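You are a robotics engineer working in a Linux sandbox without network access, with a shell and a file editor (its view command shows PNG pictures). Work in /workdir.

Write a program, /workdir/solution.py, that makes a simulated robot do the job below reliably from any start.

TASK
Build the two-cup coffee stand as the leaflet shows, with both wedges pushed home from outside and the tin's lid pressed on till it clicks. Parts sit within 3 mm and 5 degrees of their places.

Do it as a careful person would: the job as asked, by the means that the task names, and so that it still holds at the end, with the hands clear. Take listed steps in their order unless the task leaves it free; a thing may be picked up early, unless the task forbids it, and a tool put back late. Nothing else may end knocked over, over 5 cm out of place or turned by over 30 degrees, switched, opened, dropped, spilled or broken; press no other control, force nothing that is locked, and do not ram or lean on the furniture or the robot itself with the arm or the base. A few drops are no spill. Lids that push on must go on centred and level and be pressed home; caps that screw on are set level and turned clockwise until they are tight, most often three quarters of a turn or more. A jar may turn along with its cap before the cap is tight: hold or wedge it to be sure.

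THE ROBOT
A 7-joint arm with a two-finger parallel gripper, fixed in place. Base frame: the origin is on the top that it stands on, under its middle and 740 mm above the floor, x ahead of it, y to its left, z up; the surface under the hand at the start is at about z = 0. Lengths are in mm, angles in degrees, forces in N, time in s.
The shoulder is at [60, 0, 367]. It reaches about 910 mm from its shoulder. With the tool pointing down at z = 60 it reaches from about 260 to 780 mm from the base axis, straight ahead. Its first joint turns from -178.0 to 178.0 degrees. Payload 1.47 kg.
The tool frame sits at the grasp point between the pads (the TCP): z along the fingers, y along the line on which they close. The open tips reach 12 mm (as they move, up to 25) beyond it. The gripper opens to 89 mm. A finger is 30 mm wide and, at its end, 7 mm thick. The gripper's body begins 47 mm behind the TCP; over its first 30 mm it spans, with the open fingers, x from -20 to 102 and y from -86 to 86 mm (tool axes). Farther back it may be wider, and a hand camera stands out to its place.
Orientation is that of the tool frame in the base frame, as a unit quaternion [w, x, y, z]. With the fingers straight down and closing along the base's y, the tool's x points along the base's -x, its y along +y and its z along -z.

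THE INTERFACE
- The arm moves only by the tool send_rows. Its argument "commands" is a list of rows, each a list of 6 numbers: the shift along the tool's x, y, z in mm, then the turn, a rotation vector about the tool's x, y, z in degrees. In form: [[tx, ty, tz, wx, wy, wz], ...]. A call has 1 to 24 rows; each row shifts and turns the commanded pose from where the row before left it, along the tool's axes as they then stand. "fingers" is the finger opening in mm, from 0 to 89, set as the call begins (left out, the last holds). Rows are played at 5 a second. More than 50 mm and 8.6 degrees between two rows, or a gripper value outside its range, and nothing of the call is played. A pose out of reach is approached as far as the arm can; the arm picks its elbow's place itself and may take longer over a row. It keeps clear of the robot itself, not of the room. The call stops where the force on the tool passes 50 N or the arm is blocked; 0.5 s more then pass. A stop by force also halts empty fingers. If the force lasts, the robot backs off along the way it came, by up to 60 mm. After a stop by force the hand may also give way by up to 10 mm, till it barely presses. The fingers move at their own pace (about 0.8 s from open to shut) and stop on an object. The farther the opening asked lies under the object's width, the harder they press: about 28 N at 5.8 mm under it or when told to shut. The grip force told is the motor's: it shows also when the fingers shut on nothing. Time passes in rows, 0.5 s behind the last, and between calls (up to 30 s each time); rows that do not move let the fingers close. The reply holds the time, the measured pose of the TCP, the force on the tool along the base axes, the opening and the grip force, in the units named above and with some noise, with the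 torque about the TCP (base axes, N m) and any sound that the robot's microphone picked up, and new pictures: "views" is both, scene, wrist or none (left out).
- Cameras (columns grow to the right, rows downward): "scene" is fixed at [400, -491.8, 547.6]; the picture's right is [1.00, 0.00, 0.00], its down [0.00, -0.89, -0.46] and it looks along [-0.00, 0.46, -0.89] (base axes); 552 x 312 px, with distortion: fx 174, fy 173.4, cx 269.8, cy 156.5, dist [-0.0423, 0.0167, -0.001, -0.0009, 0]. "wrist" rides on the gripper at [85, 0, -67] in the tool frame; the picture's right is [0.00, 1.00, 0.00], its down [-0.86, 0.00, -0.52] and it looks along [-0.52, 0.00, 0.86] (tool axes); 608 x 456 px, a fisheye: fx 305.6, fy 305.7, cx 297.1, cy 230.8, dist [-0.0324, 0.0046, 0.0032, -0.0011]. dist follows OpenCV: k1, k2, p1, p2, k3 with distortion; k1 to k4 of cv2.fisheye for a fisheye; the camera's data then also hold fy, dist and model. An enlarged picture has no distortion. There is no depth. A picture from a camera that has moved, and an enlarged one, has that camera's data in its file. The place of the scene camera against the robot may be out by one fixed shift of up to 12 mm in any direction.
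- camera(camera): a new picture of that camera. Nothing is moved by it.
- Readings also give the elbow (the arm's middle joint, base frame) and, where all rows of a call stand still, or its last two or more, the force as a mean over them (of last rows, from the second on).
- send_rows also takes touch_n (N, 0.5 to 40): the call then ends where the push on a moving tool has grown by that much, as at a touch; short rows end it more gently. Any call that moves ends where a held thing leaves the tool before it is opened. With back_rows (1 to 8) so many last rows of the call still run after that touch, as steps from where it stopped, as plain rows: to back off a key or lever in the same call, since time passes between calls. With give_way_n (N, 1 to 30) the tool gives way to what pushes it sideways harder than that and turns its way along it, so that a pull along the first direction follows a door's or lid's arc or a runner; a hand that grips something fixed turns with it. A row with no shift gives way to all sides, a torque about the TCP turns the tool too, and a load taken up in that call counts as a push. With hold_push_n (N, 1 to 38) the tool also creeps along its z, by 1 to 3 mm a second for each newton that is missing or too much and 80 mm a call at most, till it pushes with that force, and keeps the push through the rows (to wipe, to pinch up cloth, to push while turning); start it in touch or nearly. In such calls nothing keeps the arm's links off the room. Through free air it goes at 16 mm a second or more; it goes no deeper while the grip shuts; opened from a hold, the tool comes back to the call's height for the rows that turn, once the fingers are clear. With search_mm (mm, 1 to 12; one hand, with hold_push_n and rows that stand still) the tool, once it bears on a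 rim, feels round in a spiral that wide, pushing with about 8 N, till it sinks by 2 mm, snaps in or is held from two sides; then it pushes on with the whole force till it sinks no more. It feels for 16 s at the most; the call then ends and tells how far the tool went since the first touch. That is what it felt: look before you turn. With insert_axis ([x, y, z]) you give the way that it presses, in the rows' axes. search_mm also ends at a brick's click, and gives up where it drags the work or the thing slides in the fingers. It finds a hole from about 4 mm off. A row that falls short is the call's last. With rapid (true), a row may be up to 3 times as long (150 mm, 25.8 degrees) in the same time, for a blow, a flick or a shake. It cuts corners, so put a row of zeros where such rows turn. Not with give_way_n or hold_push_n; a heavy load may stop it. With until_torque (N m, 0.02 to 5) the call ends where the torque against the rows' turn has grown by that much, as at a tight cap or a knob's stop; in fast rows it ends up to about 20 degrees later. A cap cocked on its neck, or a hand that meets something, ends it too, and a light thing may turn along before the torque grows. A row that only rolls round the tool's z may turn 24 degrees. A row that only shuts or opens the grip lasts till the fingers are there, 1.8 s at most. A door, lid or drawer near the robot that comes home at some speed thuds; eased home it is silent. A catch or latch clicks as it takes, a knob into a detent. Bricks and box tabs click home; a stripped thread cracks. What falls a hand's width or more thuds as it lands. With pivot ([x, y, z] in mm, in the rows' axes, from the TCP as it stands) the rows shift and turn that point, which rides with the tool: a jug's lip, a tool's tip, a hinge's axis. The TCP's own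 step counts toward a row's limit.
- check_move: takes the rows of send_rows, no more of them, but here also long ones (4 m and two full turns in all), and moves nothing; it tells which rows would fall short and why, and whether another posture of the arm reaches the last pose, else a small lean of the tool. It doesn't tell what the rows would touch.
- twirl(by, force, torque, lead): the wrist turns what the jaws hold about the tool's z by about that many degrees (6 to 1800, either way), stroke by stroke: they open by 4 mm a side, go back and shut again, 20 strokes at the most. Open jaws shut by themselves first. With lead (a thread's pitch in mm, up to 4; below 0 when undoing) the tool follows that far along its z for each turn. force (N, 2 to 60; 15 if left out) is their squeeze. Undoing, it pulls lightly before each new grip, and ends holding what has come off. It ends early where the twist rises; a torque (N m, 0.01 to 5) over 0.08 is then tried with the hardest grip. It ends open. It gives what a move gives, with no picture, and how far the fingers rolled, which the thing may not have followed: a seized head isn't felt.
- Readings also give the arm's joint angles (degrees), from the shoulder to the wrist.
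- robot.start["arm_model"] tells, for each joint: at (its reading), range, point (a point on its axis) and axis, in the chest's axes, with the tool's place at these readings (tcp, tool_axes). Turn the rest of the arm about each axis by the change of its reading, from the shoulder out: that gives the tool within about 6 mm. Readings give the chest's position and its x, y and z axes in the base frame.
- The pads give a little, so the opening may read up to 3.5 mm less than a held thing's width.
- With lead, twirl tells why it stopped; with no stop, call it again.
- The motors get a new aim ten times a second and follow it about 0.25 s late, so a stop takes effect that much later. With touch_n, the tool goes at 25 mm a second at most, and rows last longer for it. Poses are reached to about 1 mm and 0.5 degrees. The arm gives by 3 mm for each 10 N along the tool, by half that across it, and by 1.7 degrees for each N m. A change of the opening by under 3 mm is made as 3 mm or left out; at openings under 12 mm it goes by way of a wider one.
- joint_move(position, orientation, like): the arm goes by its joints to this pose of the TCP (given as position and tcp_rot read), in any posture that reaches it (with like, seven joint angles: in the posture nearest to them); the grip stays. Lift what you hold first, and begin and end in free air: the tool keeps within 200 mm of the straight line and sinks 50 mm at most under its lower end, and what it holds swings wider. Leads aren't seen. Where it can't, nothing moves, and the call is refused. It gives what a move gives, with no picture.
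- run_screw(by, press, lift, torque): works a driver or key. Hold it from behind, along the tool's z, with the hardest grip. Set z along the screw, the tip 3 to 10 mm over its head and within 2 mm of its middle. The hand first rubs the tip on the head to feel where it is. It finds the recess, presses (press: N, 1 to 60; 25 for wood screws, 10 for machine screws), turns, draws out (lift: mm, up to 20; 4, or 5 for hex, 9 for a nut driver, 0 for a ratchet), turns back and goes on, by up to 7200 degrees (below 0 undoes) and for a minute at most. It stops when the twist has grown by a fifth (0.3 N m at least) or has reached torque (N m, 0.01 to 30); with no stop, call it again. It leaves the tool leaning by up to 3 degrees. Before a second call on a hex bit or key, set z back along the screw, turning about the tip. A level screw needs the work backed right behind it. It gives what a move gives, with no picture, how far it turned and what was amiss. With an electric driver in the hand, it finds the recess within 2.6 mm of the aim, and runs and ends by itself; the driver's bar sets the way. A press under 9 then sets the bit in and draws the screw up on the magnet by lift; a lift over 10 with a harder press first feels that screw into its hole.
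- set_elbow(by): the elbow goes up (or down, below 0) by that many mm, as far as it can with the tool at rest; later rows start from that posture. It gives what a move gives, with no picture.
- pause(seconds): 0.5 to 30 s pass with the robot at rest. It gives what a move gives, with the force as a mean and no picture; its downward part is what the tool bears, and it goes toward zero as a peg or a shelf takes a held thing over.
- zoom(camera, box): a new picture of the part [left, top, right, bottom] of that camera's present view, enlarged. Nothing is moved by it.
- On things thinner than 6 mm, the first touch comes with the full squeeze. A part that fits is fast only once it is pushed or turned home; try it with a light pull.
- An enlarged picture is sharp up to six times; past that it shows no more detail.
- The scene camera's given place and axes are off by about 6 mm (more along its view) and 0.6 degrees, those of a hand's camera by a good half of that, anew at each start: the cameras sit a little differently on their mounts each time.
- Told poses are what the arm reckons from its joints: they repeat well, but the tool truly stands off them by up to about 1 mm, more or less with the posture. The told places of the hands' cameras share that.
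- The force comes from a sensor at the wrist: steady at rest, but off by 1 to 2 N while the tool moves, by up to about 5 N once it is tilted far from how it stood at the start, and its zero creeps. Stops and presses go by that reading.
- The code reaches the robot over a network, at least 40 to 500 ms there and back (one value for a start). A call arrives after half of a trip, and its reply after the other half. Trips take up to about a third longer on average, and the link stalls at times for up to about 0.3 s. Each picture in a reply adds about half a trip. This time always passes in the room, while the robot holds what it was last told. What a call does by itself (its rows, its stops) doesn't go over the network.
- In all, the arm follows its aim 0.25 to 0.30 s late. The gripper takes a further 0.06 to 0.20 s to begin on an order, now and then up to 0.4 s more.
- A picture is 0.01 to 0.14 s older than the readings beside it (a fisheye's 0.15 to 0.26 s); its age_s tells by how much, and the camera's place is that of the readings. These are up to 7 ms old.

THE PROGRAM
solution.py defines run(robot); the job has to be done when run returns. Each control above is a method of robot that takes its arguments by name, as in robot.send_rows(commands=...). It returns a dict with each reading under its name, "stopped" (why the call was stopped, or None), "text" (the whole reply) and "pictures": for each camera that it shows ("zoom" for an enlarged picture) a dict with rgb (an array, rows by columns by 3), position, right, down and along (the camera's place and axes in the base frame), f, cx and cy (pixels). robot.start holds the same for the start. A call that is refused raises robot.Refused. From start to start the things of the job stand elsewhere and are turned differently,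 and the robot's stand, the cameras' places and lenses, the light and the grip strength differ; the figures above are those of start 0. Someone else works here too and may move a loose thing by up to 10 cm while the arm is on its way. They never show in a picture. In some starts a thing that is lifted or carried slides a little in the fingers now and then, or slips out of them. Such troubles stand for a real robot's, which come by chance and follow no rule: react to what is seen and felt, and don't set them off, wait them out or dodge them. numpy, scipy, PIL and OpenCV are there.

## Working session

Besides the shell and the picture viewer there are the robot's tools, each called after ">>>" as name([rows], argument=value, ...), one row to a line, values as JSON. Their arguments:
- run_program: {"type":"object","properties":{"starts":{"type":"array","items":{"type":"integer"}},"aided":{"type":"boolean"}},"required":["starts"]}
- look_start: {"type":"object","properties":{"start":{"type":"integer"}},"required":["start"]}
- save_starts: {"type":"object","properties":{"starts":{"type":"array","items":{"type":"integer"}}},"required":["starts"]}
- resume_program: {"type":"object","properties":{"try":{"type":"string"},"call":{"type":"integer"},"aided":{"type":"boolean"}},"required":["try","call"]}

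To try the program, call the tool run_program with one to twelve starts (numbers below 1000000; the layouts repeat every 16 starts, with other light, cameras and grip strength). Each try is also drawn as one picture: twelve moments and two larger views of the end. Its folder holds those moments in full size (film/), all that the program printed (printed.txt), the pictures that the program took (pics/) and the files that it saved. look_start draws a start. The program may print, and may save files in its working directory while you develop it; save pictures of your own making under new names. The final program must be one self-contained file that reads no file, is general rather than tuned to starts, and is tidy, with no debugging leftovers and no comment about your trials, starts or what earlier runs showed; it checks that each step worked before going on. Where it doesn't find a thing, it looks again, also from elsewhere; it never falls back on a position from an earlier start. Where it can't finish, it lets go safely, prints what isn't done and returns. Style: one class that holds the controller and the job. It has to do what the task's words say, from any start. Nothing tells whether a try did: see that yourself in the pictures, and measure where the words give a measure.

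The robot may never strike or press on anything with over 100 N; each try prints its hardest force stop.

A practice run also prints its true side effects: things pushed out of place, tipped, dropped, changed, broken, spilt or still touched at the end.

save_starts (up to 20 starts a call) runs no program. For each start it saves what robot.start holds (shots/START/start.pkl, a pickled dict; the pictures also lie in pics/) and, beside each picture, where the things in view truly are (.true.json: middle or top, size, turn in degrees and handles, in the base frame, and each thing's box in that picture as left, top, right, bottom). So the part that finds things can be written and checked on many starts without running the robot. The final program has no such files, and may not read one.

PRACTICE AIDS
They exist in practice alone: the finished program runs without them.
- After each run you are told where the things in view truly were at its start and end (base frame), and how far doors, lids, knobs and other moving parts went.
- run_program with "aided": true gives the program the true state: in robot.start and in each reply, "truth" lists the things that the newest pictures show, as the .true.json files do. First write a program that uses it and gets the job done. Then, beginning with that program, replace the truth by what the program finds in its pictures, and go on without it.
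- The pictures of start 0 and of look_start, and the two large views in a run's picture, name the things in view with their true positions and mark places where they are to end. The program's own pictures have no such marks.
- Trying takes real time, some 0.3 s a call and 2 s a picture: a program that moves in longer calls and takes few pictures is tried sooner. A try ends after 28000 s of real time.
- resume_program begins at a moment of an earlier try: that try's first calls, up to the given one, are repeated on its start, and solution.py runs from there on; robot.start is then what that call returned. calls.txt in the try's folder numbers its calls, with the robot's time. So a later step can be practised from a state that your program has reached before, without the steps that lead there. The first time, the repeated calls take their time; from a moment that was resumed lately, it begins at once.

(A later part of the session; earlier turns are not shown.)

```bash
cd /workdir && cat src/b_vision.py src/b2_colour.py
```

```text
# ---------------------------------------------------------------- pictures

def camera_pose(picture):
    axes = np.c_[picture["right"], picture["down"], picture["along"]]
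    return rotated(Rotation.from_matrix(axes), picture["position"])


def project(lens, camera, points):
    """The pixels of points, through the fisheye or in an enlarged picture."""
    local = (np.asarray(points, float) - camera[:3, 3]) @ camera[:3, :3]
    flat, depth = local[..., :2], local[..., 2:]
    if lens.get("model") == "fisheye":
        angle = np.arctan2(norm(flat, axis=-1, keepdims=True), depth)
        flat = unit(flat) * angle * np.polyval([*lens["dist"][::-1], 1], angle ** 2)
    else:
        flat = flat / np.maximum(depth, 1)
    return flat * [lens["f"], lens.get("fy", lens["f"])] + [lens["cx"], lens["cy"]]


def inside(view, pixels, border=5):
    return ((pixels > border) & (pixels < np.array(view.rgb.shape[1::-1]) - 1 - border)).all(-1)


def sample(image, pixels):
    pixels = pixels.astype(np.float32)
    return cv2.remap(image, pixels[..., 0], pixels[..., 1], cv2.INTER_LINEAR, borderMode=cv2.BORDER_REPLICATE)


def outline(shape, T, view, blockers):
    """The edge points of a shape that the view shows, and the directions across and along the edges."""
    eye = apply(inv(T), view.camera[:3, 3])
    sight = unit(eye - shape.points)
    facing, other = (sight * shape.face).sum(1), (sight * shape.other_face).sum(1)
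    crease = (facing > 0) & (other > 0) & ((shape.face * shape.other_face).sum(1) < 0.6)
    across = np.cross(shape.along, sight)
    seen = np.flatnonzero(np.where(shape.rim, facing > 0.05, (facing * other < 0) | crease)
                          & (norm(across, axis=1) > 0.2) & (apply(T, shape.points)[:, 2] > -0.5)
                          & inside(view, project(view.lens, view.camera, apply(T, shape.points))))
    for planes in shape.planes:
        seen = seen[~hidden(shape.points[seen], eye, planes, -0.15)]
    for blocker, B, margin in blockers:
        points, eye = apply(inv(B) @ T, shape.points[seen]), apply(inv(B), view.camera[:3, 3])
        passing = norm(np.cross(unit(points - eye), blocker.middle - eye), axis=1)
        near = np.flatnonzero(passing < blocker.radius + margin)
        covered = np.zeros(len(seen), bool)
        for planes in blocker.planes if len(near) else ():
            covered[near] |= hidden(points[near], eye, planes, margin)
        seen = seen[~covered]
    return shape.points[seen], unit(across[seen]), shape.along[seen]


def levers(points, across, frame):
    """How far each edge point goes across its edge, for a unit of each of a frame's six ways to move."""
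    return np.hstack([across @ frame[:3, :3], np.radians(np.cross(points - frame[:3, 3], across)) @ frame[:3, :3]])


def edge_offsets(view, points, across, along, doubt):
    """How far across each edge point the likeliest edge of the picture lies, and how strong that is."""
    step = 0.1
    offsets = np.arange(-2.5 * doubt - 0.5, 2.5 * doubt + 0.51, step)
    lines = points[:, None] + offsets[:, None] * across[:, None]
    colours = np.mean([sample(view.log, project(view.lens, view.camera, lines + side * along[:, None]))
                       for side in (-0.5, 0, 0.5)], axis=0)
    blur = max(0.12, 0.7 * np.median(norm(points - view.camera[:3, 3], axis=1)) / view.lens["f"]) / step
    slope = gaussian_filter1d(colours, blur, axis=1, order=1) * blur * 2.5
    light = slope.mean(2)
    strength = np.sqrt(light ** 2 + 3 * ((slope - light[..., None]) ** 2).sum(2))
    middle = strength[:, 1:-1]
    peak = (middle > strength[:, :-2]) & (middle >= strength[:, 2:]) & (middle > 0.025)
    score = peak * middle / (middle + 0.1) * np.exp(-0.5 * (offsets[1:-1] / doubt) ** 2)
    best = score.argmax(1) + 1
    before, top, after = (strength[np.arange(len(best)), best + i] for i in (-1, 0, 1))
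    between_steps = np.clip(0.5 * (before - after) / (before - 2 * top + after - 1e-9), -0.5, 0.5)
    return offsets[best] + step * between_steps, top * peak.any(1)


def evenly(slopes):
    """Weights for edge points, so that the few which alone pin a way to move count for more."""
    leverage = (slopes @ inv(slopes.T @ slopes + 0.1 * np.eye(slopes.shape[1])) * slopes).sum(1)
    return 0.5 / len(slopes) + 0.5 * leverage / leverage.sum()


def edge_maps(view, pixel_size, colour=None):
    """For eight directions, how clear an edge runs across it near each pixel; and the maps' scale.

    With a colour, the edges that border on it count most.
    """
    scale = min(1.0, pixel_size / 0.5)
    image = cv2.GaussianBlur(cv2.resize(view.log, None, fx=scale, fy=scale, interpolation=cv2.INTER_AREA), (0, 0), 0.8)
    light = image.mean(2, keepdims=True)
    image = np.dstack([light, 1.7 * (image - light)])
    dx, dy = cv2.Sobel(image, -1, 1, 0) / 3, cv2.Sobel(image, -1, 0, 1) / 3
    slopes = [norm(np.float32(np.cos(a)) * dx + np.float32(np.sin(a)) * dy, axis=2) for a in np.arange(8) * np.pi / 8]
    maps, weight = [], 1
    if colour:
        tint = cv2.resize(colour_maps(view.rgb)[colour], image.shape[1::-1], interpolation=cv2.INTER_AREA)
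        weight = 0.3 + 0.7 * cv2.dilate(tint, np.ones((5, 5)))
    for i in range(8):
        strength = np.maximum(slopes[i] - slopes[(i + 4) % 8] - 0.015, 0)
        maps.append(cv2.GaussianBlur(cv2.dilate(weight * strength / (strength + 0.07), np.ones((3, 3))), (0, 0), 1))
    return np.array(maps), scale


def edge_scores(shape, T, view, blockers, maps, scale, frame, shifts):
    """How clearly the edge maps of a view show a shape, for each of its shifts in frame's xy plane."""
    points, across, _ = outline(shape, T, view, blockers)
    if len(points) < 25:
        return np.zeros(len(shifts))
    every = 1 + len(points) // 150
    points, across = apply(T, points[::every]), across[::every] @ T[:3, :3].T
    pixels = project(view.lens, view.camera, points)
    normal, by_x, by_y = (project(view.lens, view.camera, points + way) - pixels for way in (across, *frame[:3, :2].T))
    direction = np.round(np.arctan2(normal[:, 1], normal[:, 0]) * 8 / np.pi).astype(int) % 8
    moved = (pixels + 0.5 + shifts[:, None, :1] * by_x + shifts[:, None, 1:] * by_y) * scale
    u, v = np.moveaxis(np.clip(moved, 0, np.array(maps.shape[:0:-1]) - 1).astype(int), -1, 0)
    return maps[direction, v, u] @ evenly(across @ frame[:3, :2])


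# ---------------------------------------------------------------- colours

def grid(xs, ys, z):
    return np.array([(x, y, z) for x in xs for y in ys], float)


def border(x0, x1, y0, y1, z):
    return np.vstack([grid(np.linspace(x0, x1, 2 + int(x1 - x0) // 10), (y0, y1), z),
                      grid((x0, x1), np.linspace(y0, y1, 2 + int(y1 - y0) // 10), z)])


def discs(radii, z, middles=((0, 0),)):
    return np.vstack([ring(radius, z, x, y, 24) for radius in radii for x, y in middles])


CELL = 2.5
CELLS = np.stack(np.meshgrid(np.arange(-150, 750, CELL), np.arange(-900, 700, CELL), indexing="ij"), -1)
RESTS_AT = {"base": BASE_TOP, "full parts rack": 12, "full sock rack": 110}
SOCK_HOLES = ((0, -43), (0, 43))
COLOURS = {"dish": "white", "cup": "blue", "tin": "red", "scoop": "yellow", "lid": "yellow", "upright": "orange",
           "rail": "green", "board": "red", "wedge": "yellow", "crest": "yellow", "collar": "yellow", "sock": "white"}

# How a kind looks from above: a colour, how much it counts for or against the kind, and level points to test it at.
LOOKS = {
    "base": [("red", 0.5, border(-63, 63, -160, 160, BASE_TOP)), ("red", 0.4, border(-30, 0, -120, 120, BASE_TOP)),
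             ("red", -0.8, border(-72, 72, -170, 170, BASE_TOP)),
             ("dark", 0.2, grid((14, 22, 30), (-68, -62, 132, 138), BASE_TOP))],
    "board": [("red", 1, border(-53, 53, -125, 125, 14)), ("red", -0.7, border(-63, 63, -135, 135, 14)),
              ("red", -0.5, discs((10, 20), 14, ((-15.5, -45), (-15.5, 45))))],
    "dish": [("white", 1, discs((10, 20, 27), 8)), ("white", -1, discs((41,), 8))],
    "cup": [("blue", 0.7, discs((26.5,), 57)), ("blue", 0.4, grid((-35, -40, -45), (0,), 44)),
            ("blue", -0.6, discs((8, 16), 57)), ("blue", -0.3, grid((-39, -45), (-9, 9), 44))],
    "tin": [("red", 1, discs((25.5,), 61)), ("red", -1, discs((8, 16), 61)), ("red", -0.3, discs((34,), 61))],
    "lid": [("yellow", 1, discs((8, 16, 24), 10)), ("yellow", -1, discs((34,), 10))],
    "collar": [("yellow", 1, discs((26.5,), 21)), ("yellow", -1, discs((7, 14), 21)),
               ("yellow", -0.5, discs((36,), 21))],
    "wedge": [("yellow", 0.6, grid(range(2, 33, 5), (-2, 2), 8)), ("yellow", 0.4, grid((-12, -4), (-4, 4), 21)),
              ("yellow", -1.5, border(-24, 43, -15, 15, 10))],
    "full parts rack": [("green", 0.6, grid((0,), range(-120, 121, 10), 55)),
                        ("green", -0.4, grid((-14, 14), range(-120, 121, 10), 55)),
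                        ("green", -0.3, grid((0,), (-140, -134, 134, 140), 55)),
                        ("yellow", 0.3, grid((70,), range(-70, -9, 10), 55)),
                        ("yellow", 0.2, border(15, 95, -135, -5, 21))],
    "full sock rack": [("white", 0.6, discs((23,), 114, SOCK_HOLES)), ("white", -0.6, discs((8, 34), 114, SOCK_HOLES)),
                       ("yellow", 0.3, border(-30, 30, -95, 95, 110)),
                       ("yellow", 0.2, grid(range(-75, -44, 6), (-43, 43), 119))],
}


def colour_maps(rgb):
    """How much each pixel of a whole picture has of each colour, judged against the table's grey."""
    image = np.log(rgb.astype(np.float32) + 8)
    middle = image[20:300:4, 100:-100:4].reshape(-1, 3)
    greyest = middle[np.ptp(middle, axis=1) - 0.3 * np.minimum(middle[:, 1], 4.6) < -1.05]
    image -= np.median(greyest if len(greyest) else middle, axis=0)
    light = image[..., 1]
    red, blue = image[..., 0] - light, image[..., 2] - light
    hue, strength = np.degrees(np.arctan2(blue, red)), np.hypot(red, blue)

    def rising(value, low, high):
        return np.clip((value - low) / (high - low), 0, 1)

    def tint(middle, width, full):
        return np.exp(-(wrap(hue - middle) / width) ** 4) * rising(strength, 0.4 * full, full)

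    return {"red": tint(-12, 25, 0.35), "orange": tint(-38, 12, 0.5), "yellow": tint(-65, 20, 0.3),
            "green": tint(-165, 30, 0.3), "blue": tint(110, 40, 0.18), "dark": rising(-light, 0.9, 1.4),
            "white": tint(-30, 45, 0.045) * rising(light, -0.05, 0.15) * rising(-strength, -0.32, -0.22)}


def open_pixels(view, things):
    """Where a whole picture shows neither the hand nor one of the things."""
    def paint_out(shape, T):
        for piece in shape.pieces:
            pixels = project(view.lens, view.camera, apply(T, piece))
            cv2.fillConvexPoly(mask, cv2.convexHull(pixels.round().astype(np.int32)), 0)

    mask = np.zeros(view.rgb.shape[:2], np.float32)
    cv2.circle(mask, (round(view.lens["cx"]), round(view.lens["cy"])), round(0.96 * view.lens["f"]), 1, -1)
    paint_out(hand_shape(round(view.width), False), view.tool)
    mask = cv2.erode(mask, np.ones((15, 15)))
    for thing in things:
        paint_out(thing.shape, thing.T)
    return mask


def colour_layer(views, masks, colour, z):
    """How much of a colour the views show at a height over each cell of the table; steep views count most."""
    points, total, weights = np.dstack([CELLS, np.full(CELLS.shape[:2], z)]), 0, 0
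    for view, mask in zip(views, masks):
        pixels = project(view.lens, view.camera, points)
        weight = sample(mask, pixels) * inside(view, pixels, 2) * unit(view.camera[:3, 3] - points)[..., 2] ** 6
        total, weights = total + weight * sample(view.colours[colour], pixels), weights + weight
    return (total / (weights + 0.01)).astype(np.float32)


def likely_poses(kind, views, known):
    """Where whole pictures show the colours of a kind, apart from the known things; the likeliest pose first."""
    masks = [open_pixels(view, known) for view in views]
    looks = [(colour_layer(views, masks, colour, points[0, 2]), weight, points)
             for colour, weight, points in LOOKS[kind]]
    half = int(max(norm(points[:, :2], axis=1).max() for _, _, points in looks) / CELL) + 1

    def score_map(yaw):
        scores = 0
        for layer, weight, points in looks:
            kernel = np.zeros((2 * half + 1, 2 * half + 1), np.float32)
            cells = np.round(apply(pose(yaw=yaw), points)[:, :2] / CELL).astype(int) + half
            np.add.at(kernel, tuple(cells.T), weight / len(points))
            scores = scores + cv2.filter2D(layer, -1, kernel, borderType=cv2.BORDER_CONSTANT)
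        return scores

    def misfit(place):
        T = pose(*(place[:2] - CELLS[0, 0]), yaw=place[2])
        return -sum(weight * sample(layer, apply(T, points)[None, :, 1::-1] / CELL).mean()
                    for layer, weight, points in looks)

    best, yaws = np.zeros((2, *CELLS.shape[:2]))
    for yaw in (0,) if kind in ROUND else range(0, 360, 6 if half > 40 else 12):
        scores = score_map(yaw)
        yaws[scores > best] = yaw
        best = np.maximum(best, scores)
    for _ in range(4):
        cell = np.unravel_index(best.argmax(), best.shape)
        if best[cell] < 0.45:
            return
        place = np.r_[CELLS[cell], yaws[cell]]
        best[norm(CELLS - place[:2], axis=2) < 0.7 * CELL * half] = 0
        place = minimize(misfit, place, method="Nelder-Mead",
                         options={"initial_simplex": place + 2 * np.eye(4, 3, -1), "xatol": 0.2, "fatol": 1e-3}).x
        yield pose(*place[:2], RESTS_AT.get(kind, 0), place[2])


def level_under(point, things):
    """The height of the table, or of the flat thing, that lies under a point."""
    tops = [(highest(thing.shape, thing.T), thing) for thing in things if thing.kind in FLAT]
    return max([0] + [top for top, thing in tops if top < point[2] + 1
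                      and depth_outside(apply(inv(thing.T), [[*point[:2], top - 2]]), thing.shape.planes[0]) < 0])


def patches(kind, views, known):
    """Where whole pictures show a patch of a kind's colour that is no known thing, on the table or on a flat thing."""
    shape, found = SHAPES[kind], []
    height = min(apply(rest, shape.middle)[2] for rest in rests(kind))
    for level in [0] + [highest(thing.shape, thing.T) for thing in known if thing.kind in FLAT]:
        higher = [thing for thing in known if highest(thing.shape, thing.T) > level + 1]
        masks = [open_pixels(view, higher) for view in views]
        layer = np.uint8(colour_layer(views, masks, COLOURS[kind], level + height) > 0.4)
        layer = cv2.morphologyEx(layer, cv2.MORPH_OPEN, np.ones((2, 2)))
        layer = cv2.morphologyEx(layer, cv2.MORPH_CLOSE, np.ones((5, 5)))
        count, labels = cv2.connectedComponents(layer)
        for label in range(1, count):
            cells = CELLS[labels == label]
            middle, radius = cv2.minEnclosingCircle(cells.astype(np.float32))
            point = np.r_[middle, level]
            sizable = len(cells) * CELL ** 2 > 4 * shape.radius and 0.3 < radius / shape.radius < 1.6
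            if sizable and level_under(point, known) == level:
                found.append(point)
    return found
```

```bash
cd /workdir && cat src/dev.py src/dev_run.py mk.sh final.py ed.py tmp/sec.sh; cat tmp/why.py; cat offline.py
```

```text
import pickle, os, time, traceback, builtins
LOG = open("log.txt", "w", buffering=1)
def print(*a, **k): builtins.print(*a, file=LOG)
np.set_printoptions(precision=2, suppress=True, linewidth=220)
NAMES = {"dish": "drip dish", "cup": "enamel cup", "upright": "stand upright", "wedge": "locking wedge", "collar": "brass collar",
         "sock": "flannel coffee sock", "rail": "name rail", "board": "stand top board", "crest": "painted crest", "scoop": "wooden coffee scoop"}


def six(T):
    return np.r_[T[:3, 3], Rotation.from_matrix(T[:3, :3]).as_euler("ZYX", degrees=True)]


class Spy:
    def __init__(s, robot):
        s.r = robot; s.start = robot.start; s.Refused = robot.Refused; s.n = RESUME[1] if RESUME else 0; s.truth = None

    def __getattr__(s, name):
        def call(**k):
            if WATCH and name == "send_rows": k["views"] = "scene"
            try: rep = getattr(s.r, name)(**k)
            except s.Refused as e:
                print("   REFUSED", name, str(e)[:150], np.round(k.get("position", 0)), np.round(k.get("like", 0))); raise
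            finally: s.n += 1
            if rep.get("truth") and rep.get("pictures"): s.truth = rep["truth"]
            extra = {a: b for a, b in rep.items() if a not in ("stopped", "text", "t", "position", "tcp_rot", "force", "moment", "gripper_width", "finger_force", "joint angles", "elbow", "chest position", "chest axes", "pictures", "truth", "mean force", "joints allow a turn about the tool's z of")}
            if name == "check_move":
                if "short" in rep["text"]: print("   check:", rep["text"][:250], list(rep))
            elif "position" in rep and (VERBOSE or rep["stopped"] or extra or "hold_push_n" in k):
                opts = {a: b for a, b in k.items() if a in ("touch_n", "hold_push_n", "search_mm", "fingers")}
                print(f"   #{s.n} t{rep['t']} {name[:5]} {opts} p{rep['position']} F{rep['force']} w{rep['gripper_width']}/{rep['finger_force']} q{np.round(rep['joint angles']).astype(int).tolist()}", (rep["stopped"] or "")[:75], {a: b for a, b in extra.items() if not a.startswith("stopped")} or "")
            if WATCH and name == "send_rows": print("      watch", rep["t"], rep["position"], [(t["centre"], t["tilt"]) for t in rep["truth"] if WATCH in t["name"]])
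            return rep
        return call


class Dev(CoffeeStand):
    count = 0

    def snap(self, *a, **k):
        v = super().snap(*a, **k)
        self.count += 1; v.number = self.count
        if SAVE:
            d = dict(vars(v)); d.pop("log"); d.pop("colours", 0); d["lens"] = {a: b for a, b in v.lens.items() if a != "rgb"}
            d["rgb"] = cv2.imencode(".jpg", v.rgb[..., ::-1], [cv2.IMWRITE_JPEG_QUALITY, 97, cv2.IMWRITE_JPEG_SAMPLING_FACTOR, cv2.IMWRITE_JPEG_SAMPLING_FACTOR_444])[1]
            d["things"] = [(t.kind, t.T, t.place) for t in self.things]; d["held"] = bool(self.held); d["truth"] = self.robot.truth
            pickle.dump(d, open(f"v{self.count:03d}.pkl", "wb"))
        return v

    def true(self, part, T):
        """error of the bbox centre against the nearest true thing of that kind"""
        name = NAMES.get(part.kind, part.kind)
        L = [t for t in self.robot.truth or [] if t["name"].endswith(name) or t["name"].split()[-1] == part.kind]
        if not L: return ""
        c = apply(T, part.shape.middle); t = min(L, key=lambda t: norm(t["centre"] - c))
        return f" TRUE{(t['centre'] - c).round(1)} y{'' if part.kind in ROUND else round(wrap(t['yaw'] + (0 if part.kind == 'wedge' else 90) - yaw_of(T)))} t{t['tilt']}/{tilt_of(T):.0f}"

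    def draw(self, part, view, was, T, ok, share, **extra):
        if SAVE:
            im = np.ascontiguousarray((255 * (view.rgb / 255.) ** 0.7).astype(np.uint8)[..., ::-1])
            P = outline(part.shape, T, view, self.blockers(part, view))[0]
            for uv in project(view.lens, view.camera, apply(T, P)):
                cv2.circle(im, tuple(int(x * 16) for x in uv), 14, (0, 255, 0) if ok else (255, 0, 255), -1, cv2.LINE_AA, 4)
            cv2.putText(im, f"v{view.number} {part.kind} {share:.2f}", (5, 22), 0, 0.7, (0, 255, 255), 2)
            cv2.imwrite(f"f{view.number:03d}{part.kind}.jpg", im)
            pickle.dump(dict(kind=part.kind, was=was, T=T, index=([t is part for t in self.things]+[True]).index(True), **extra), open(f"f{view.number:03d}{part.kind}.pkl", "wb"))

    def measure(self, part, view, *a, **k):
        was = part.T
        ok = super().measure(part, view, *a, **k)
        T = self.last_fit.T
        print(f" v{view.number} {part.kind} {'ok' if ok else 'MISS'} {self.last_fit.share:.2f} at {six(T).round(1)} d {untwist(inv(was) @ T).round(1)}{self.true(part, T)}")
        self.draw(part, view, was, T, ok, self.last_fit.share, a=a, k=k)
        return ok

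    def measure_held(self):
        r = super().measure_held(); L, part = self.last_fit, self.held.part
        print(f" v{L.view.number} held {part.kind} {L.first:.2f} {r:.2f} at {six(L.T).round(1)} d {untwist(inv(L.pads) @ L.T @ inv(L.expected) @ L.pads).round(1)}{self.true(part, L.T)}")
        self.draw(part, L.view, L.expected, L.T, True, r, grip=self.held.grip)
        return r

    def choose_grip(self, part, *a, **k):
        g = super().choose_grip(part, *a, **k)
        print(f" grip {part.kind} #{g.number} lean {g.lean} yaw {wrap(yaw_of(part.T @ g.T) + 180):.0f} spin {g.spin} room {self.grip_room(g, part.T @ g.T, self.others(part)):.1f}")
        return g

    def free_spot(self, part, *a):
        t = time.process_time(); T = super().free_spot(part, *a); print(" spot", six(T), round(time.process_time() - t, 1)); return T

    def calibrate(self):
        was = six(self.base.T); ok = super().calibrate(); print(" cal", self.camera_error, six(self.base.T), round(self.last_fit.share, 2), "from", was); return ok

    def press(self, *a, **k):
        if self.held: print("  before press", six(inv(a[1]) @ self.held.part.T))
        r = super().press(*a, **k)
        
        if self.held: print("  after press", six(inv(a[1]) @ self.held.part.T))
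        return r

    def checkpoint(self, name):
        state = {a: b for a, b in vars(self).items() if a not in ("robot", "reply", "fisheye", "last_fit")}
        every = self.things + self.surroundings
        for t in every: t.shape = None
        pickle.dump(state, open(f"state{self.robot.n}.pkl", "wb"))
        for t in every: t.shape = SHAPES[t.kind]
        print(f"== {name}: call {self.robot.n} t {self.reply['t']} cpu {time.process_time():.0f}")

    def find_again(self, part, near, stood=True):
        print("FIND AGAIN", part.kind, six(part.T), "near", near); super().find_again(part, near, stood); print("FOUND", six(part.T))

    def make_out(self, part, point, ways, reach, anyhow=False):
        was, t = part.T, time.process_time()
        score, T = r = super().make_out(part, point, ways, reach, anyhow); L = self.last_fit
        T = was if T is None else T
        print(f" make_out v{[v.number for v in L.views]} {part.kind} at {point.round()} {len(ways)} -> {score:.2f} {six(T).round(1)} {self.true(part, T)} cpu {time.process_time() - t:.0f}")
        for v in L.views: self.draw(part, v, was, T, score > 0.5, score, point=point)
        return r

    def drag_spot(self, part, *a):
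        t = time.process_time(); T = super().drag_spot(part, *a); print(" drag spot", six(T), round(time.process_time() - t, 1)); return T

    def report(self, part):
        print("  SEATED", part.kind, untwist(inv(part.seat) @ part.T).round(1), "nominal", untwist(inv(self.base.T @ part.place) @ part.T)[:3], [x for x in self.sounds if x])

    def squeeze_home(self, *a):
        global VERBOSE
        was, VERBOSE = VERBOSE, 1
        try: super().squeeze_home(*a)
        finally: VERBOSE = was

    def recover(self, part, trouble):
        print("TROUBLE", self.robot.n, self.reply["t"], trouble, "|", self.reply["text"][:300].replace("\n", " "))
        builtins.print("trouble", self.robot.n, str(trouble)[:70])
        super().recover(part, trouble)

    def lift(self, part):
        super().lift(part)
        if part.kind in PERTURB: self.held.T = self.held.T @ pose(*PERTURB.pop(part.kind))
        if part.kind in DROPS and (self.held.grip.spin is not None):
            share, height = DROPS.pop(part.kind)
            seat = self.base.T @ part.place
            if share:
                goal = self.aim.copy(); goal[:2, 3] += share * (seat - part.T)[:2, 3]
                top = max([120] + [highest(t.shape, t.T) for t in self.others(part) if norm(apply(t.T, t.shape.middle)[:2] - goal[:2, 3]) < t.shape.radius + 110])
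                goal[2, 3] = top + height + self.hang(goal)
                self.travel(self.within_reach(goal))
            else:
                self.go(raised(self.aim, height - 30))
            print("TEST DROP", part.kind, round(share, 2), six(part.T))
            self.note(self.robot.send_rows(commands=[[0.0] * 6] * 2, fingers=float(min(89, self.width + 12))))
            self.note(self.robot.send_rows(commands=[[0.0] * 6] * 6))
            self.fingers(0)

    def build(self):
        global DROPS
        if RESUME:
            vars(self).update(pickle.loads(STATE))
            for t in self.things + self.surroundings: t.shape = SHAPES[t.kind]
        else:
            self.survey(); self.next = 0
            for t in self.things[1:]: print("  thing", t.kind, np.r_[apply(t.T, t.shape.middle), yaw_of(t.T)].round(1))
        if isinstance(DROPS, list):
            rng = np.random.default_rng(int(abs(self.camera_error[0]) * 1e5) + SEED)
            DROPS = {str(rng.choice(k.split("|"))): (rng.uniform(0.1, 0.6) * (rng.random() < 0.6), rng.uniform(5, 40)) for k in DROPS}; print("DROPS", DROPS)
        todo = [(k, p) for k, p in STEPS[:2]] + [("clear", None)] + STEPS[2:] + [("review", None)]
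        while self.next < min(len(todo), STOP):
            kind, place = todo[self.next]
            self.fingers(self.width)
            self.checkpoint(f"{self.next} {kind}")
            if kind == "clear": self.clear_wedges()
            elif kind == "review": self.review("scoop", "lid", "crest", "sock")
            else:
                if kind == "board": self.review("cup")
                try: self.install(kind, place)
                except RuntimeError as e:
                    print("GAVE UP", kind, e); builtins.print("gave up", kind, str(e)[:60])
                    if kind not in ("scoop", "crest", "sock", "lid", "rail", "cup", "wedge"): raise
                    self.withdraw()
                    for t in self.things:
                        if t.place is place: t.kind_failed = True
            self.next += 1
        self.withdraw()
        self.checkpoint("end")


def run(robot):
    global RESUME, STATE
    if RESUME:
        RESUME, STATE = STATES[min(STATES, key=lambda t: abs(t - robot.start["t"]))]
    spy = Spy(robot)
    if RESUME:
        spy.start = dict(robot.start, pictures={"wrist": dict(LENS, rgb=np.zeros((456, 608, 3), np.uint8))})
    d = Dev(spy)
    try: d.build()
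    except Exception as e:
        print(traceback.format_exc()); builtins.print("FAILED at", getattr(d, "next", None), spy.n, repr(e)[:150])
#!/bin/bash
# usage: mk.sh 'RESUME=None;STOP=99;...' [files]
cd /workdir/src
{ cat a_geometry.py b_vision.py b2_colour.py c_class.py d_job.py; echo; echo "RESUME=None;STOP=99;VERBOSE=0;SAVE=1;LAYOUT=0;WATCH=None;DROPS={};SEED=0;PERTURB={}"; echo "$1"
python - "$1" <<'P'
import sys,pickle,re,numpy as np
RESUME=None; exec(sys.argv[1])
if RESUME:
    S={}
    for run,call in RESUME if isinstance(RESUME,list) else [RESUME]:
        t=float(re.search(rf'call {call} t ([\d.]+)',open(f'/workdir/runs/{run}/log.txt').read())[1])
        S[t]=((run,call),open(f'/workdir/runs/{run}/state{call}.pkl','rb').read())
    print('STATES =',S)
    w=pickle.load(open('/workdir/shots/0/start.pkl','rb'))['pictures']['wrist']
    print('LENS =',{k:np.array(v).tolist() for k,v in w.items() if k!='rgb'})
P
cat dev.py ${2:-dev_run.py}; } > ../solution.py
python -m py_compile ../solution.py
"""Makes solution.py from the sources, without the development hooks."""
import re
s=''.join(open(f'/workdir/src/{f}').read() for f in ('a_geometry.py','b_vision.py','b2_colour.py','c_class.py','d_job.py','z_run.py'))
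s=re.sub(r'^ *self\.last_fit = .*\n','',s,flags=re.M)
s=s.replace('        first = best\n','').replace('        self.report(part)\n','')
assert 'last_fit' not in s and 'PRESS' not in s and 'report' not in s
open('/workdir/solution.py','w').write(s)
def sub(path, old, new, count=1):
    path='/workdir/src/'+path
    s=open(path).read(); assert s.count(old)>=1, (path, old); open(path,'w').write(s.replace(old,new) if count==0 else s.replace(old,new,count))
def cut(path, start, end, new):
    path='/workdir/src/'+path
    s=open(path).read(); i=s.index(start); j=s.index(end,i) if end else len(s); open(path,'w').write(s[:i]+new+s[j:])
A,B,B2,C,D='a_geometry.py','b_vision.py','b2_colour.py','c_class.py','d_job.py'
sec () 
{ 
    awk -v a="== $3 " -v b="== $(($3+1)) " 'index($0,a)==1{p=1} index($0,b)==1{p=0} p' runs/0$1_start$2/log.txt | sed 's/stopped in row \([0-9]*\): the force on the tool changed by as much as was asked; th\?/TOUCH\1/; s/ q\[[^]]*\]//; s/ | t: .*//; s/  */ /g; s/send_ //' | grep -v "^Trying again" | cut -c1-${5:-170} | head -${4:-30}
}
import sys; sys.path.insert(0,'/workdir')
from off2 import *
from collections import Counter
def state(run,n,kind,p):
    v=loadview(run,n); c=layout(5 if v.things[0][1][1,3]>-200 else 0)
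    c.things=[c.thing(k,T) for k,T,_ in v.things]; c.base=c.things[0]
    for t,(k,T,pl) in zip(c.things,v.things): t.place=pl
    part=max([t for t in c.things if t.kind==kind and t.place is not None],key=lambda t:norm((t.T-c.base.T@t.place)[:3,3])); part.T=pose(*p); return c,part
def why(c,part):
    R=Counter()
    for g in grips_for(part.kind,part.T):
        T=part.T@g.T; p=PINCHES[part.kind][g.number]; key=(tuple(p.frame[:3,3]),p.width)
        if not fits_round(part.kind,g): r='self'
        elif lowest(hand_shape(g.width),T)<1: r='floor'
        else:
            gaps=[(gap(hand_shape(g.opening),T,o.shape,o.T,25),o.kind) for o in c.surroundings+c.others(part)]; m=min(gaps)
            r=m[1] if m[0]<1 else 'reach' if c.posture(T) is None or c.posture(T@pose(z=-25)) is None else 'way' if c.grip_room(g,T,c.others(part))<1 else 'OK'
        R[(key,r)]+=1
    for k in sorted(R): print(np.array(k[0][0]),k[0][1],k[1],R[k])
if __name__=='__main__':
    c,part=state(sys.argv[1],int(sys.argv[2]),sys.argv[3],eval(sys.argv[4])); print('low',lowest(part.shape,part.T)); why(c,part)
import sys,time,glob,json,pickle,os
src=''.join(open(f'/workdir/src/{f}').read() for f in ('a_geometry.py','b_vision.py','b2_colour.py','c_class.py','d_job.py'))
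open('/workdir/tmp/core.py','w').write(src); sys.path.insert(0,'/workdir/tmp')
from core import *
import tools
np.set_printoptions(precision=2,suppress=True,linewidth=200)
def six(T): return np.r_[T[:3, 3], Rotation.from_matrix(T[:3, :3]).as_euler("ZYX", degrees=True)]
def layout(s):
    c=CoffeeStand(Record(start=tools.load(s))); L=100*(s==5); F={}
    for f in glob.glob(f'/workdir/shots/{s}/pics/*.true.json'):
        for t in json.load(open(f))['things']: F[(t['name'],tuple(t['centre']))]=t
    c.base=c.thing('base',pose(315,-250+L,BASE_TOP)); c.things.append(c.base)
    c.things+=[c.thing("parts rack",pose(375,95+L,12)),c.thing("sock rack",pose(460,-585+L,110))]
    c.surroundings.append(c.thing("leaflet and wall",c.things[1].T)); c.clutter=120; c.calibrated=True
    for t in F.values():
        kind=[k for k in SHAPES if t["name"].split()[-1]==k]
        if not kind or kind[0]=='base': continue
        kind=kind[0]; T=pose(*t["centre"][:2],0,t["yaw"]+(0 if kind=="wedge" else 90))@pose(*(-SHAPES[kind].middle*[1,1,0]))
        T[2,3]={"scoop":5,"upright":22.5,"rail":12,"crest":24.5,"sock":110}.get(kind,0)
        c.things.append(c.thing(kind,T))
    c.map_table(); return c
def take(c,part,out,once=False):
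    for _ in range(5):
        try:
            t=time.time(); g=c.choose_grip(part,set()); room=c.grip_room(g,part.T@g.T,c.others(part))
            if g.spin is None:
                T=(c.drag_spot if c.dragged(part,g) else c.free_spot)(part,g,part.T); z=lowest(part.shape,T)
                if tilt_of(part.T)>10:
                    rest=max(rests(part.kind),key=lambda R:R[2,:3]@T[2,:3] if part.kind not in ROUND else -abs(tilt_of(R)-tilt_of(T)))
                    if tilt_of(rest)<5: rest=grounded(part.shape,pose(yaw=yaw_of(T))); t0=tilt_of(T); T=shifted(rest,np.r_[T[:2,3],0])
                    else: t0=tilt_of(T); T=shifted(grounded(part.shape,T),np.r_[T[:2,3],0])
                    out.append(f'<tilt {t0:.0f} drop {z:.0f}>')
                part.T=T; out.append(f'{part.kind}[#{g.number} l{g.lean} r{room:.0f}->{part.T[0,3]:.0f},{part.T[1,3]:.0f} {time.time()-t:.0f}s]')
                if once: return True
            else:
                if g.lean or room<8 or (g.number and part.kind not in ROUND): out.append(f'{part.kind}(#{g.number} l{g.lean} r{room:.0f})')
                part.T=c.base.T@part.place; return True
        except RuntimeError as e:
            out.append(f'!!{e} {part.T[:2,3].round()}'); break
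    else: out.append('!!loop')
    if not once: part.T=c.base.T@part.place
def simulate(c,upto=99):
    out=[]
    for n,(kind,place) in enumerate(STEPS[:upto]):
        if n==2:
            for w in [t for t in c.things if t.kind=='wedge']:
                if not any(c.grip_room(g,w.T@g.T,c.with_stand(w))>8 for g in c.final_grips(w,w.T)): take(c,w,out,True)
        parts=[t for t in c.things if t.kind==kind and t.place is None]
        if not parts: c.things.append(c.thing(kind,c.base.T@place)); c.things[-1].place=place; continue
        part=min(parts,key=lambda t:norm((t.T-c.base.T@place)[:2,3])); part.place=place; take(c,part,out)
    return ' '.join(out)
if __name__=='__main__':
    for s in range(16):
        t=time.time(); print(s,simulate(layout(s)),f'{time.time()-t:.0f}s',flush=True)
```

```bash
cd /workdir && source tmp/sec.sh; sec 50 27 5 60 200; echo ------; sec 50 27 7 40 200
```

```text
== 5 tin: call 351 t 658.6 cpu 231
 grip tin #91 lean 0 yaw 106 spin 0 room 25.0
 v85 tin ok 0.89 at [ 141.9 -370. 0. 1.5 0. 0. ] d [0.1 0.4 0. 0. 0. 0.1]
 v86 tin ok 0.79 at [ 142. -370. 0. 1.4 0. 0. ] d [ 0.1 -0. 0. 0. -0. -0. ]
TEST DROP tin 0.0 [ 141.88 -370.16 77.3 1.44 0. 0. ]
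TROUBLE 367 683.6 the tin slipped out of the fingers
 v87 base ok 0.94 at [ 315. -249.2 27.8 -0. -0. 0. ] d [ 0.1 1.5 -0. -0. -0. 0. ]
FIND AGAIN tin [ 141.98 -370. 0. 1.44 0. 0. ] near [ 141.84 -369.85 102.1 ]
 make_out v[88, 89] tin at [ 142. -370. 31.] 1 -> 0.03 [ 133.5 -367.3 0.1 1.4 0. -0. ] cpu 0
 make_out v[91, 92] tin at [ 56. -370. 27.] 63 -> 0.70 [ 24.2 -374.4 27.3 -175.7 89.3 -177.7] cpu 16
FOUND [ 24.21 -374.42 27.27 -175.67 89.35 -177.66]
 grip tin #25 lean -62 yaw 28 spin 0 room 13.5
 v93 tin ok 0.53 at [ 23.8 -374.1 27.3 -174.6 89.3 -177.7] d [ 0. 0.4 -0.4 -1. -0. -0. ]
 v94 tin ok 0.55 at [ 24.5 -374.4 27.3 -174.7 89.3 -177.7] d [-0. -0.4 0.7 0.1 0. 0. ]
 v95 held tin 0.40 0.84 at [ 290. -375.3 72.7 0. -1.3 0.1] d [ 1.3 -1.2 -0.2 -0. 0. 1.1]
 v96 base ok 0.95 at [ 314.2 -248.9 27.8 -0. -0. 0. ] d [-0.8 0.3 -0. -0. -0. 0. ]
 #403 t752.3 {'touch_n': 4} p[284.6, -376.8, 72.0] F[-0.3, 1.1, 1.0] w52.8/26.4 TOUCH8 
 before press [-0.28 -0.55 0.64 0.03 -0.38 -0.13]
 #404 t753.9 {'touch_n': 8} p[284.7, -377.2, 72.0] F[0.1, 0.5, 0.7] w52.8/26.5 TOUCH5 
 after press [-0.18 -0.95 0.64 0.03 -0.38 -0.13]
 v97 tin ok 0.53 at [ 289.6 -376.4 20.2 0. -0.4 -0. ] d [-0.6 -1.5 0.4 -0. -0.4 0. ]
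 SEATED tin [-0.6 -1.5 0.4 -0. -0.4 0. ] nominal [-0.57 -1.52 0.45] []
------
== 7 lid: call 442 t 808.0 cpu 252
 v103 tin MISS 0.39 at [ 293. -377.6 20.2 0. -0.4 -0. ] d [ 2.9 -0.6 -0. 0. -0. 0. ]
FIND AGAIN tin [ 290.1 -377.06 20.25 0.01 -0.45 -0.04] near [ 289.86 -377.04 51.25]
 make_out v[104, 105] tin at [ 290. -377. 51.] 1 -> 0.37 [ 291.5 -375.6 19.6 -0.8 0.5 0.6] cpu 0
 make_out v[106, 107] tin at [ 291. -376. 51.] 1 -> 0.45 [ 291.5 -376.3 18.8 -0.9 -0.2 -0.4] cpu 0
 make_out v[109, 110] tin at [ 261. -209. 55.] 63 -> 0.75 [ 297.5 -171.7 90.6 -14.2 -1.2 175.9] cpu 16
FOUND [ 297.47 -171.71 90.59 -14.23 -1.17 175.9 ]
 v111 tin ok 0.98 at [ 297.3 -171.9 90.8 -14.2 -1.1 176.6] d [-0.1 0.2 -0.2 0.7 -0.1 -0. ]
 SEATED tin [ 6.6 203.6 71. 175.1 -21.8 1.1] nominal [ 6.58 203.64 70.99] []
TROUBLE 460 828.3 the hand has no room to take the tin
 v112 base ok 0.83 at [ 315. -249.3 27.8 -0.1 -0. 0. ] d [ 0.3 0.2 -0. -0. -0. -0.1]
FIND AGAIN tin [ 297.29 -171.9 90.79 -14.19 -1.11 176.61] near [ 263.33 -241.25 262.5 ]
 make_out v[113, 114] tin at [ 297. -174. 60.] 1 -> 0.92 [ 298.2 -171.3 90.3 -14.2 -1.1 176.1] cpu 0
FOUND [ 298.17 -171.32 90.31 -14.24 -1.14 176.06]
 v115 tin ok 0.98 at [ 297.9 -171.5 90.3 -14.1 -1.5 175.8] d [-0.2 0.2 0. -0.3 0.4 -0.1]
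 SEATED tin [ 7.2 204.1 70.5 174.3 -21.6 1.6] nominal [ 7.2 204.06 70.48] []
TROUBLE 468 854.9 the hand has no room to take the tin
 v116 base ok 0.82 at [ 314.9 -249.5 27.8 -0.1 -0. 0. ] d [ 0.2 0.1 -0. -0. -0. -0.1]
FIND AGAIN tin [ 297.91 -171.47 90.28 -14.09 -1.55 175.8 ] near [ 305.14 -205.35 267.8 ]
 make_out v[117, 118] tin at [ 298. -174. 59.] 1 -> 0.77 [ 298.2 -171.3 89.3 -15.3 -1.2 174.9] cpu 0
FOUND [ 298.19 -171.26 89.26 -15.29 -1.18 174.93]
 v119 tin ok 0.99 at [ 298.1 -171.3 89.1 -15.2 -1.5 174.4] d [-0. 0.1 0.1 -0.6 0.4 -0. ]
 SEATED tin [ 7.4 204.2 69.3 172.7 -23.2 1.2] nominal [ 7.43 204.19 69.32] []
TROUBLE 476 865.9 the hand has no room to take the tin
 v120 base ok 0.82 at [ 315.1 -249.7 27.8 -0.1 -0. 0. ] d [ 0.4 -0.1 -0. -0. -0. -0. ]
FIND AGAIN tin [ 298.14 -171.34 89.12 -15.21 -1.52 174.36] near [ 305.28 -205.59 267.4 ]
 make_out v[121, 122] tin at [ 298. -174. 58.] 1 -> 0.77 [ 298.1 -171.1 88.1 -15.5 -1.9 173. ] cpu 0
FOUND [ 298.1 -171.15 88.1 -15.53 -1.87 172.97]
 v123 tin ok 0.98 at [ 298.1 -171.3 88.2 -15.5 -2. 173. ] d [ 0.1 0.1 -0.1 0. 0.1 -0. ]
 SEATED tin [ 7.4 204.3 68.4 171.2 -23.4 1.6] nominal [ 7.43 204.26 68.38] []
TROUBLE 484 877.0 the hand has no room to take the tin
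 v124 base ok 0.82 at [ 314.9 -249.2 27.8 -0.1 -0. 0. ] d [ 0.2 0.3 0. -0. 0. -0.1]
FIND AGAIN tin [ 298.14 -171.28 88.18 -15.46 -2.01 172.98] near [ 305.12 -205.74 266.2 ]
 make_out v[125, 126] tin at [ 298. -175. 57.] 1 -> 0.74 [ 298.2 -171.2 87.7 -16.6 -1.6 173.5] cpu 0
FOUND [ 298.23 -171.17 87.69 -16.63 -1.62 173.46]
 v127 tin ok 0.99 at [ 297.9 -171.2 87.8 -16.4 -2.1 173.4] d [-0.3 0.1 -0.1 -0.1 0.5 -0.1]
 SEATED tin [ 7.2 204.4 68. 171.3 -24.9 1.8] nominal [ 7.24 204.37 68.01] []
TROUBLE 492 888.0 the hand has no room to take the tin
 v128 base ok 0.82 at [ 314.9 -249.3 27.8 -0.1 -0. 0. ] d [ 0.2 0.2 -0. -0. -0. -0.1]
FIND AGAIN tin [ 297.95 -171.17 87.81 -16.43 -2.14 173.36] near [ 305.1 -207.1 265.3]
```

```bash
cd /workdir && ls runs/050_start27/ | head -20; cat sheet.py; python sheet.py 50:27 91-107 4 0.5
```

```text
calls.txt
f017full parts rack.jpg
f017full parts rack.pkl
f018full sock rack.jpg
f018full sock rack.pkl
f019board.jpg
f019board.pkl
f020lid.jpg
f020lid.pkl
f021tin.jpg
f021tin.pkl
f022cup.jpg
f022cup.pkl
f023cup.jpg
f023cup.pkl
f024dish.jpg
f024dish.pkl
f025dish.jpg
f025dish.pkl
f026collar.jpg
import sys,glob,cv2
from tools import montage
r,st=sys.argv[1].split(':'); d=f'runs/{int(r):03d}_start{st}'; fs=[]
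for a in sys.argv[2].split(','):
    if a[0].isdigit():
        lo,hi=(a.split('-')+[a])[:2]
        for n in range(int(lo),int(hi)+1): fs+=sorted(glob.glob(f'{d}/f{n:03d}*.jpg'))
    else: fs+=sorted(glob.glob(f'{d}/f*{a}.jpg'))
montage([cv2.imread(f)[...,::-1] for f in fs],int(sys.argv[3]) if len(sys.argv)>3 else 4,'tmp/a.png',float(sys.argv[4]) if len(sys.argv)>4 else 0.7)
```

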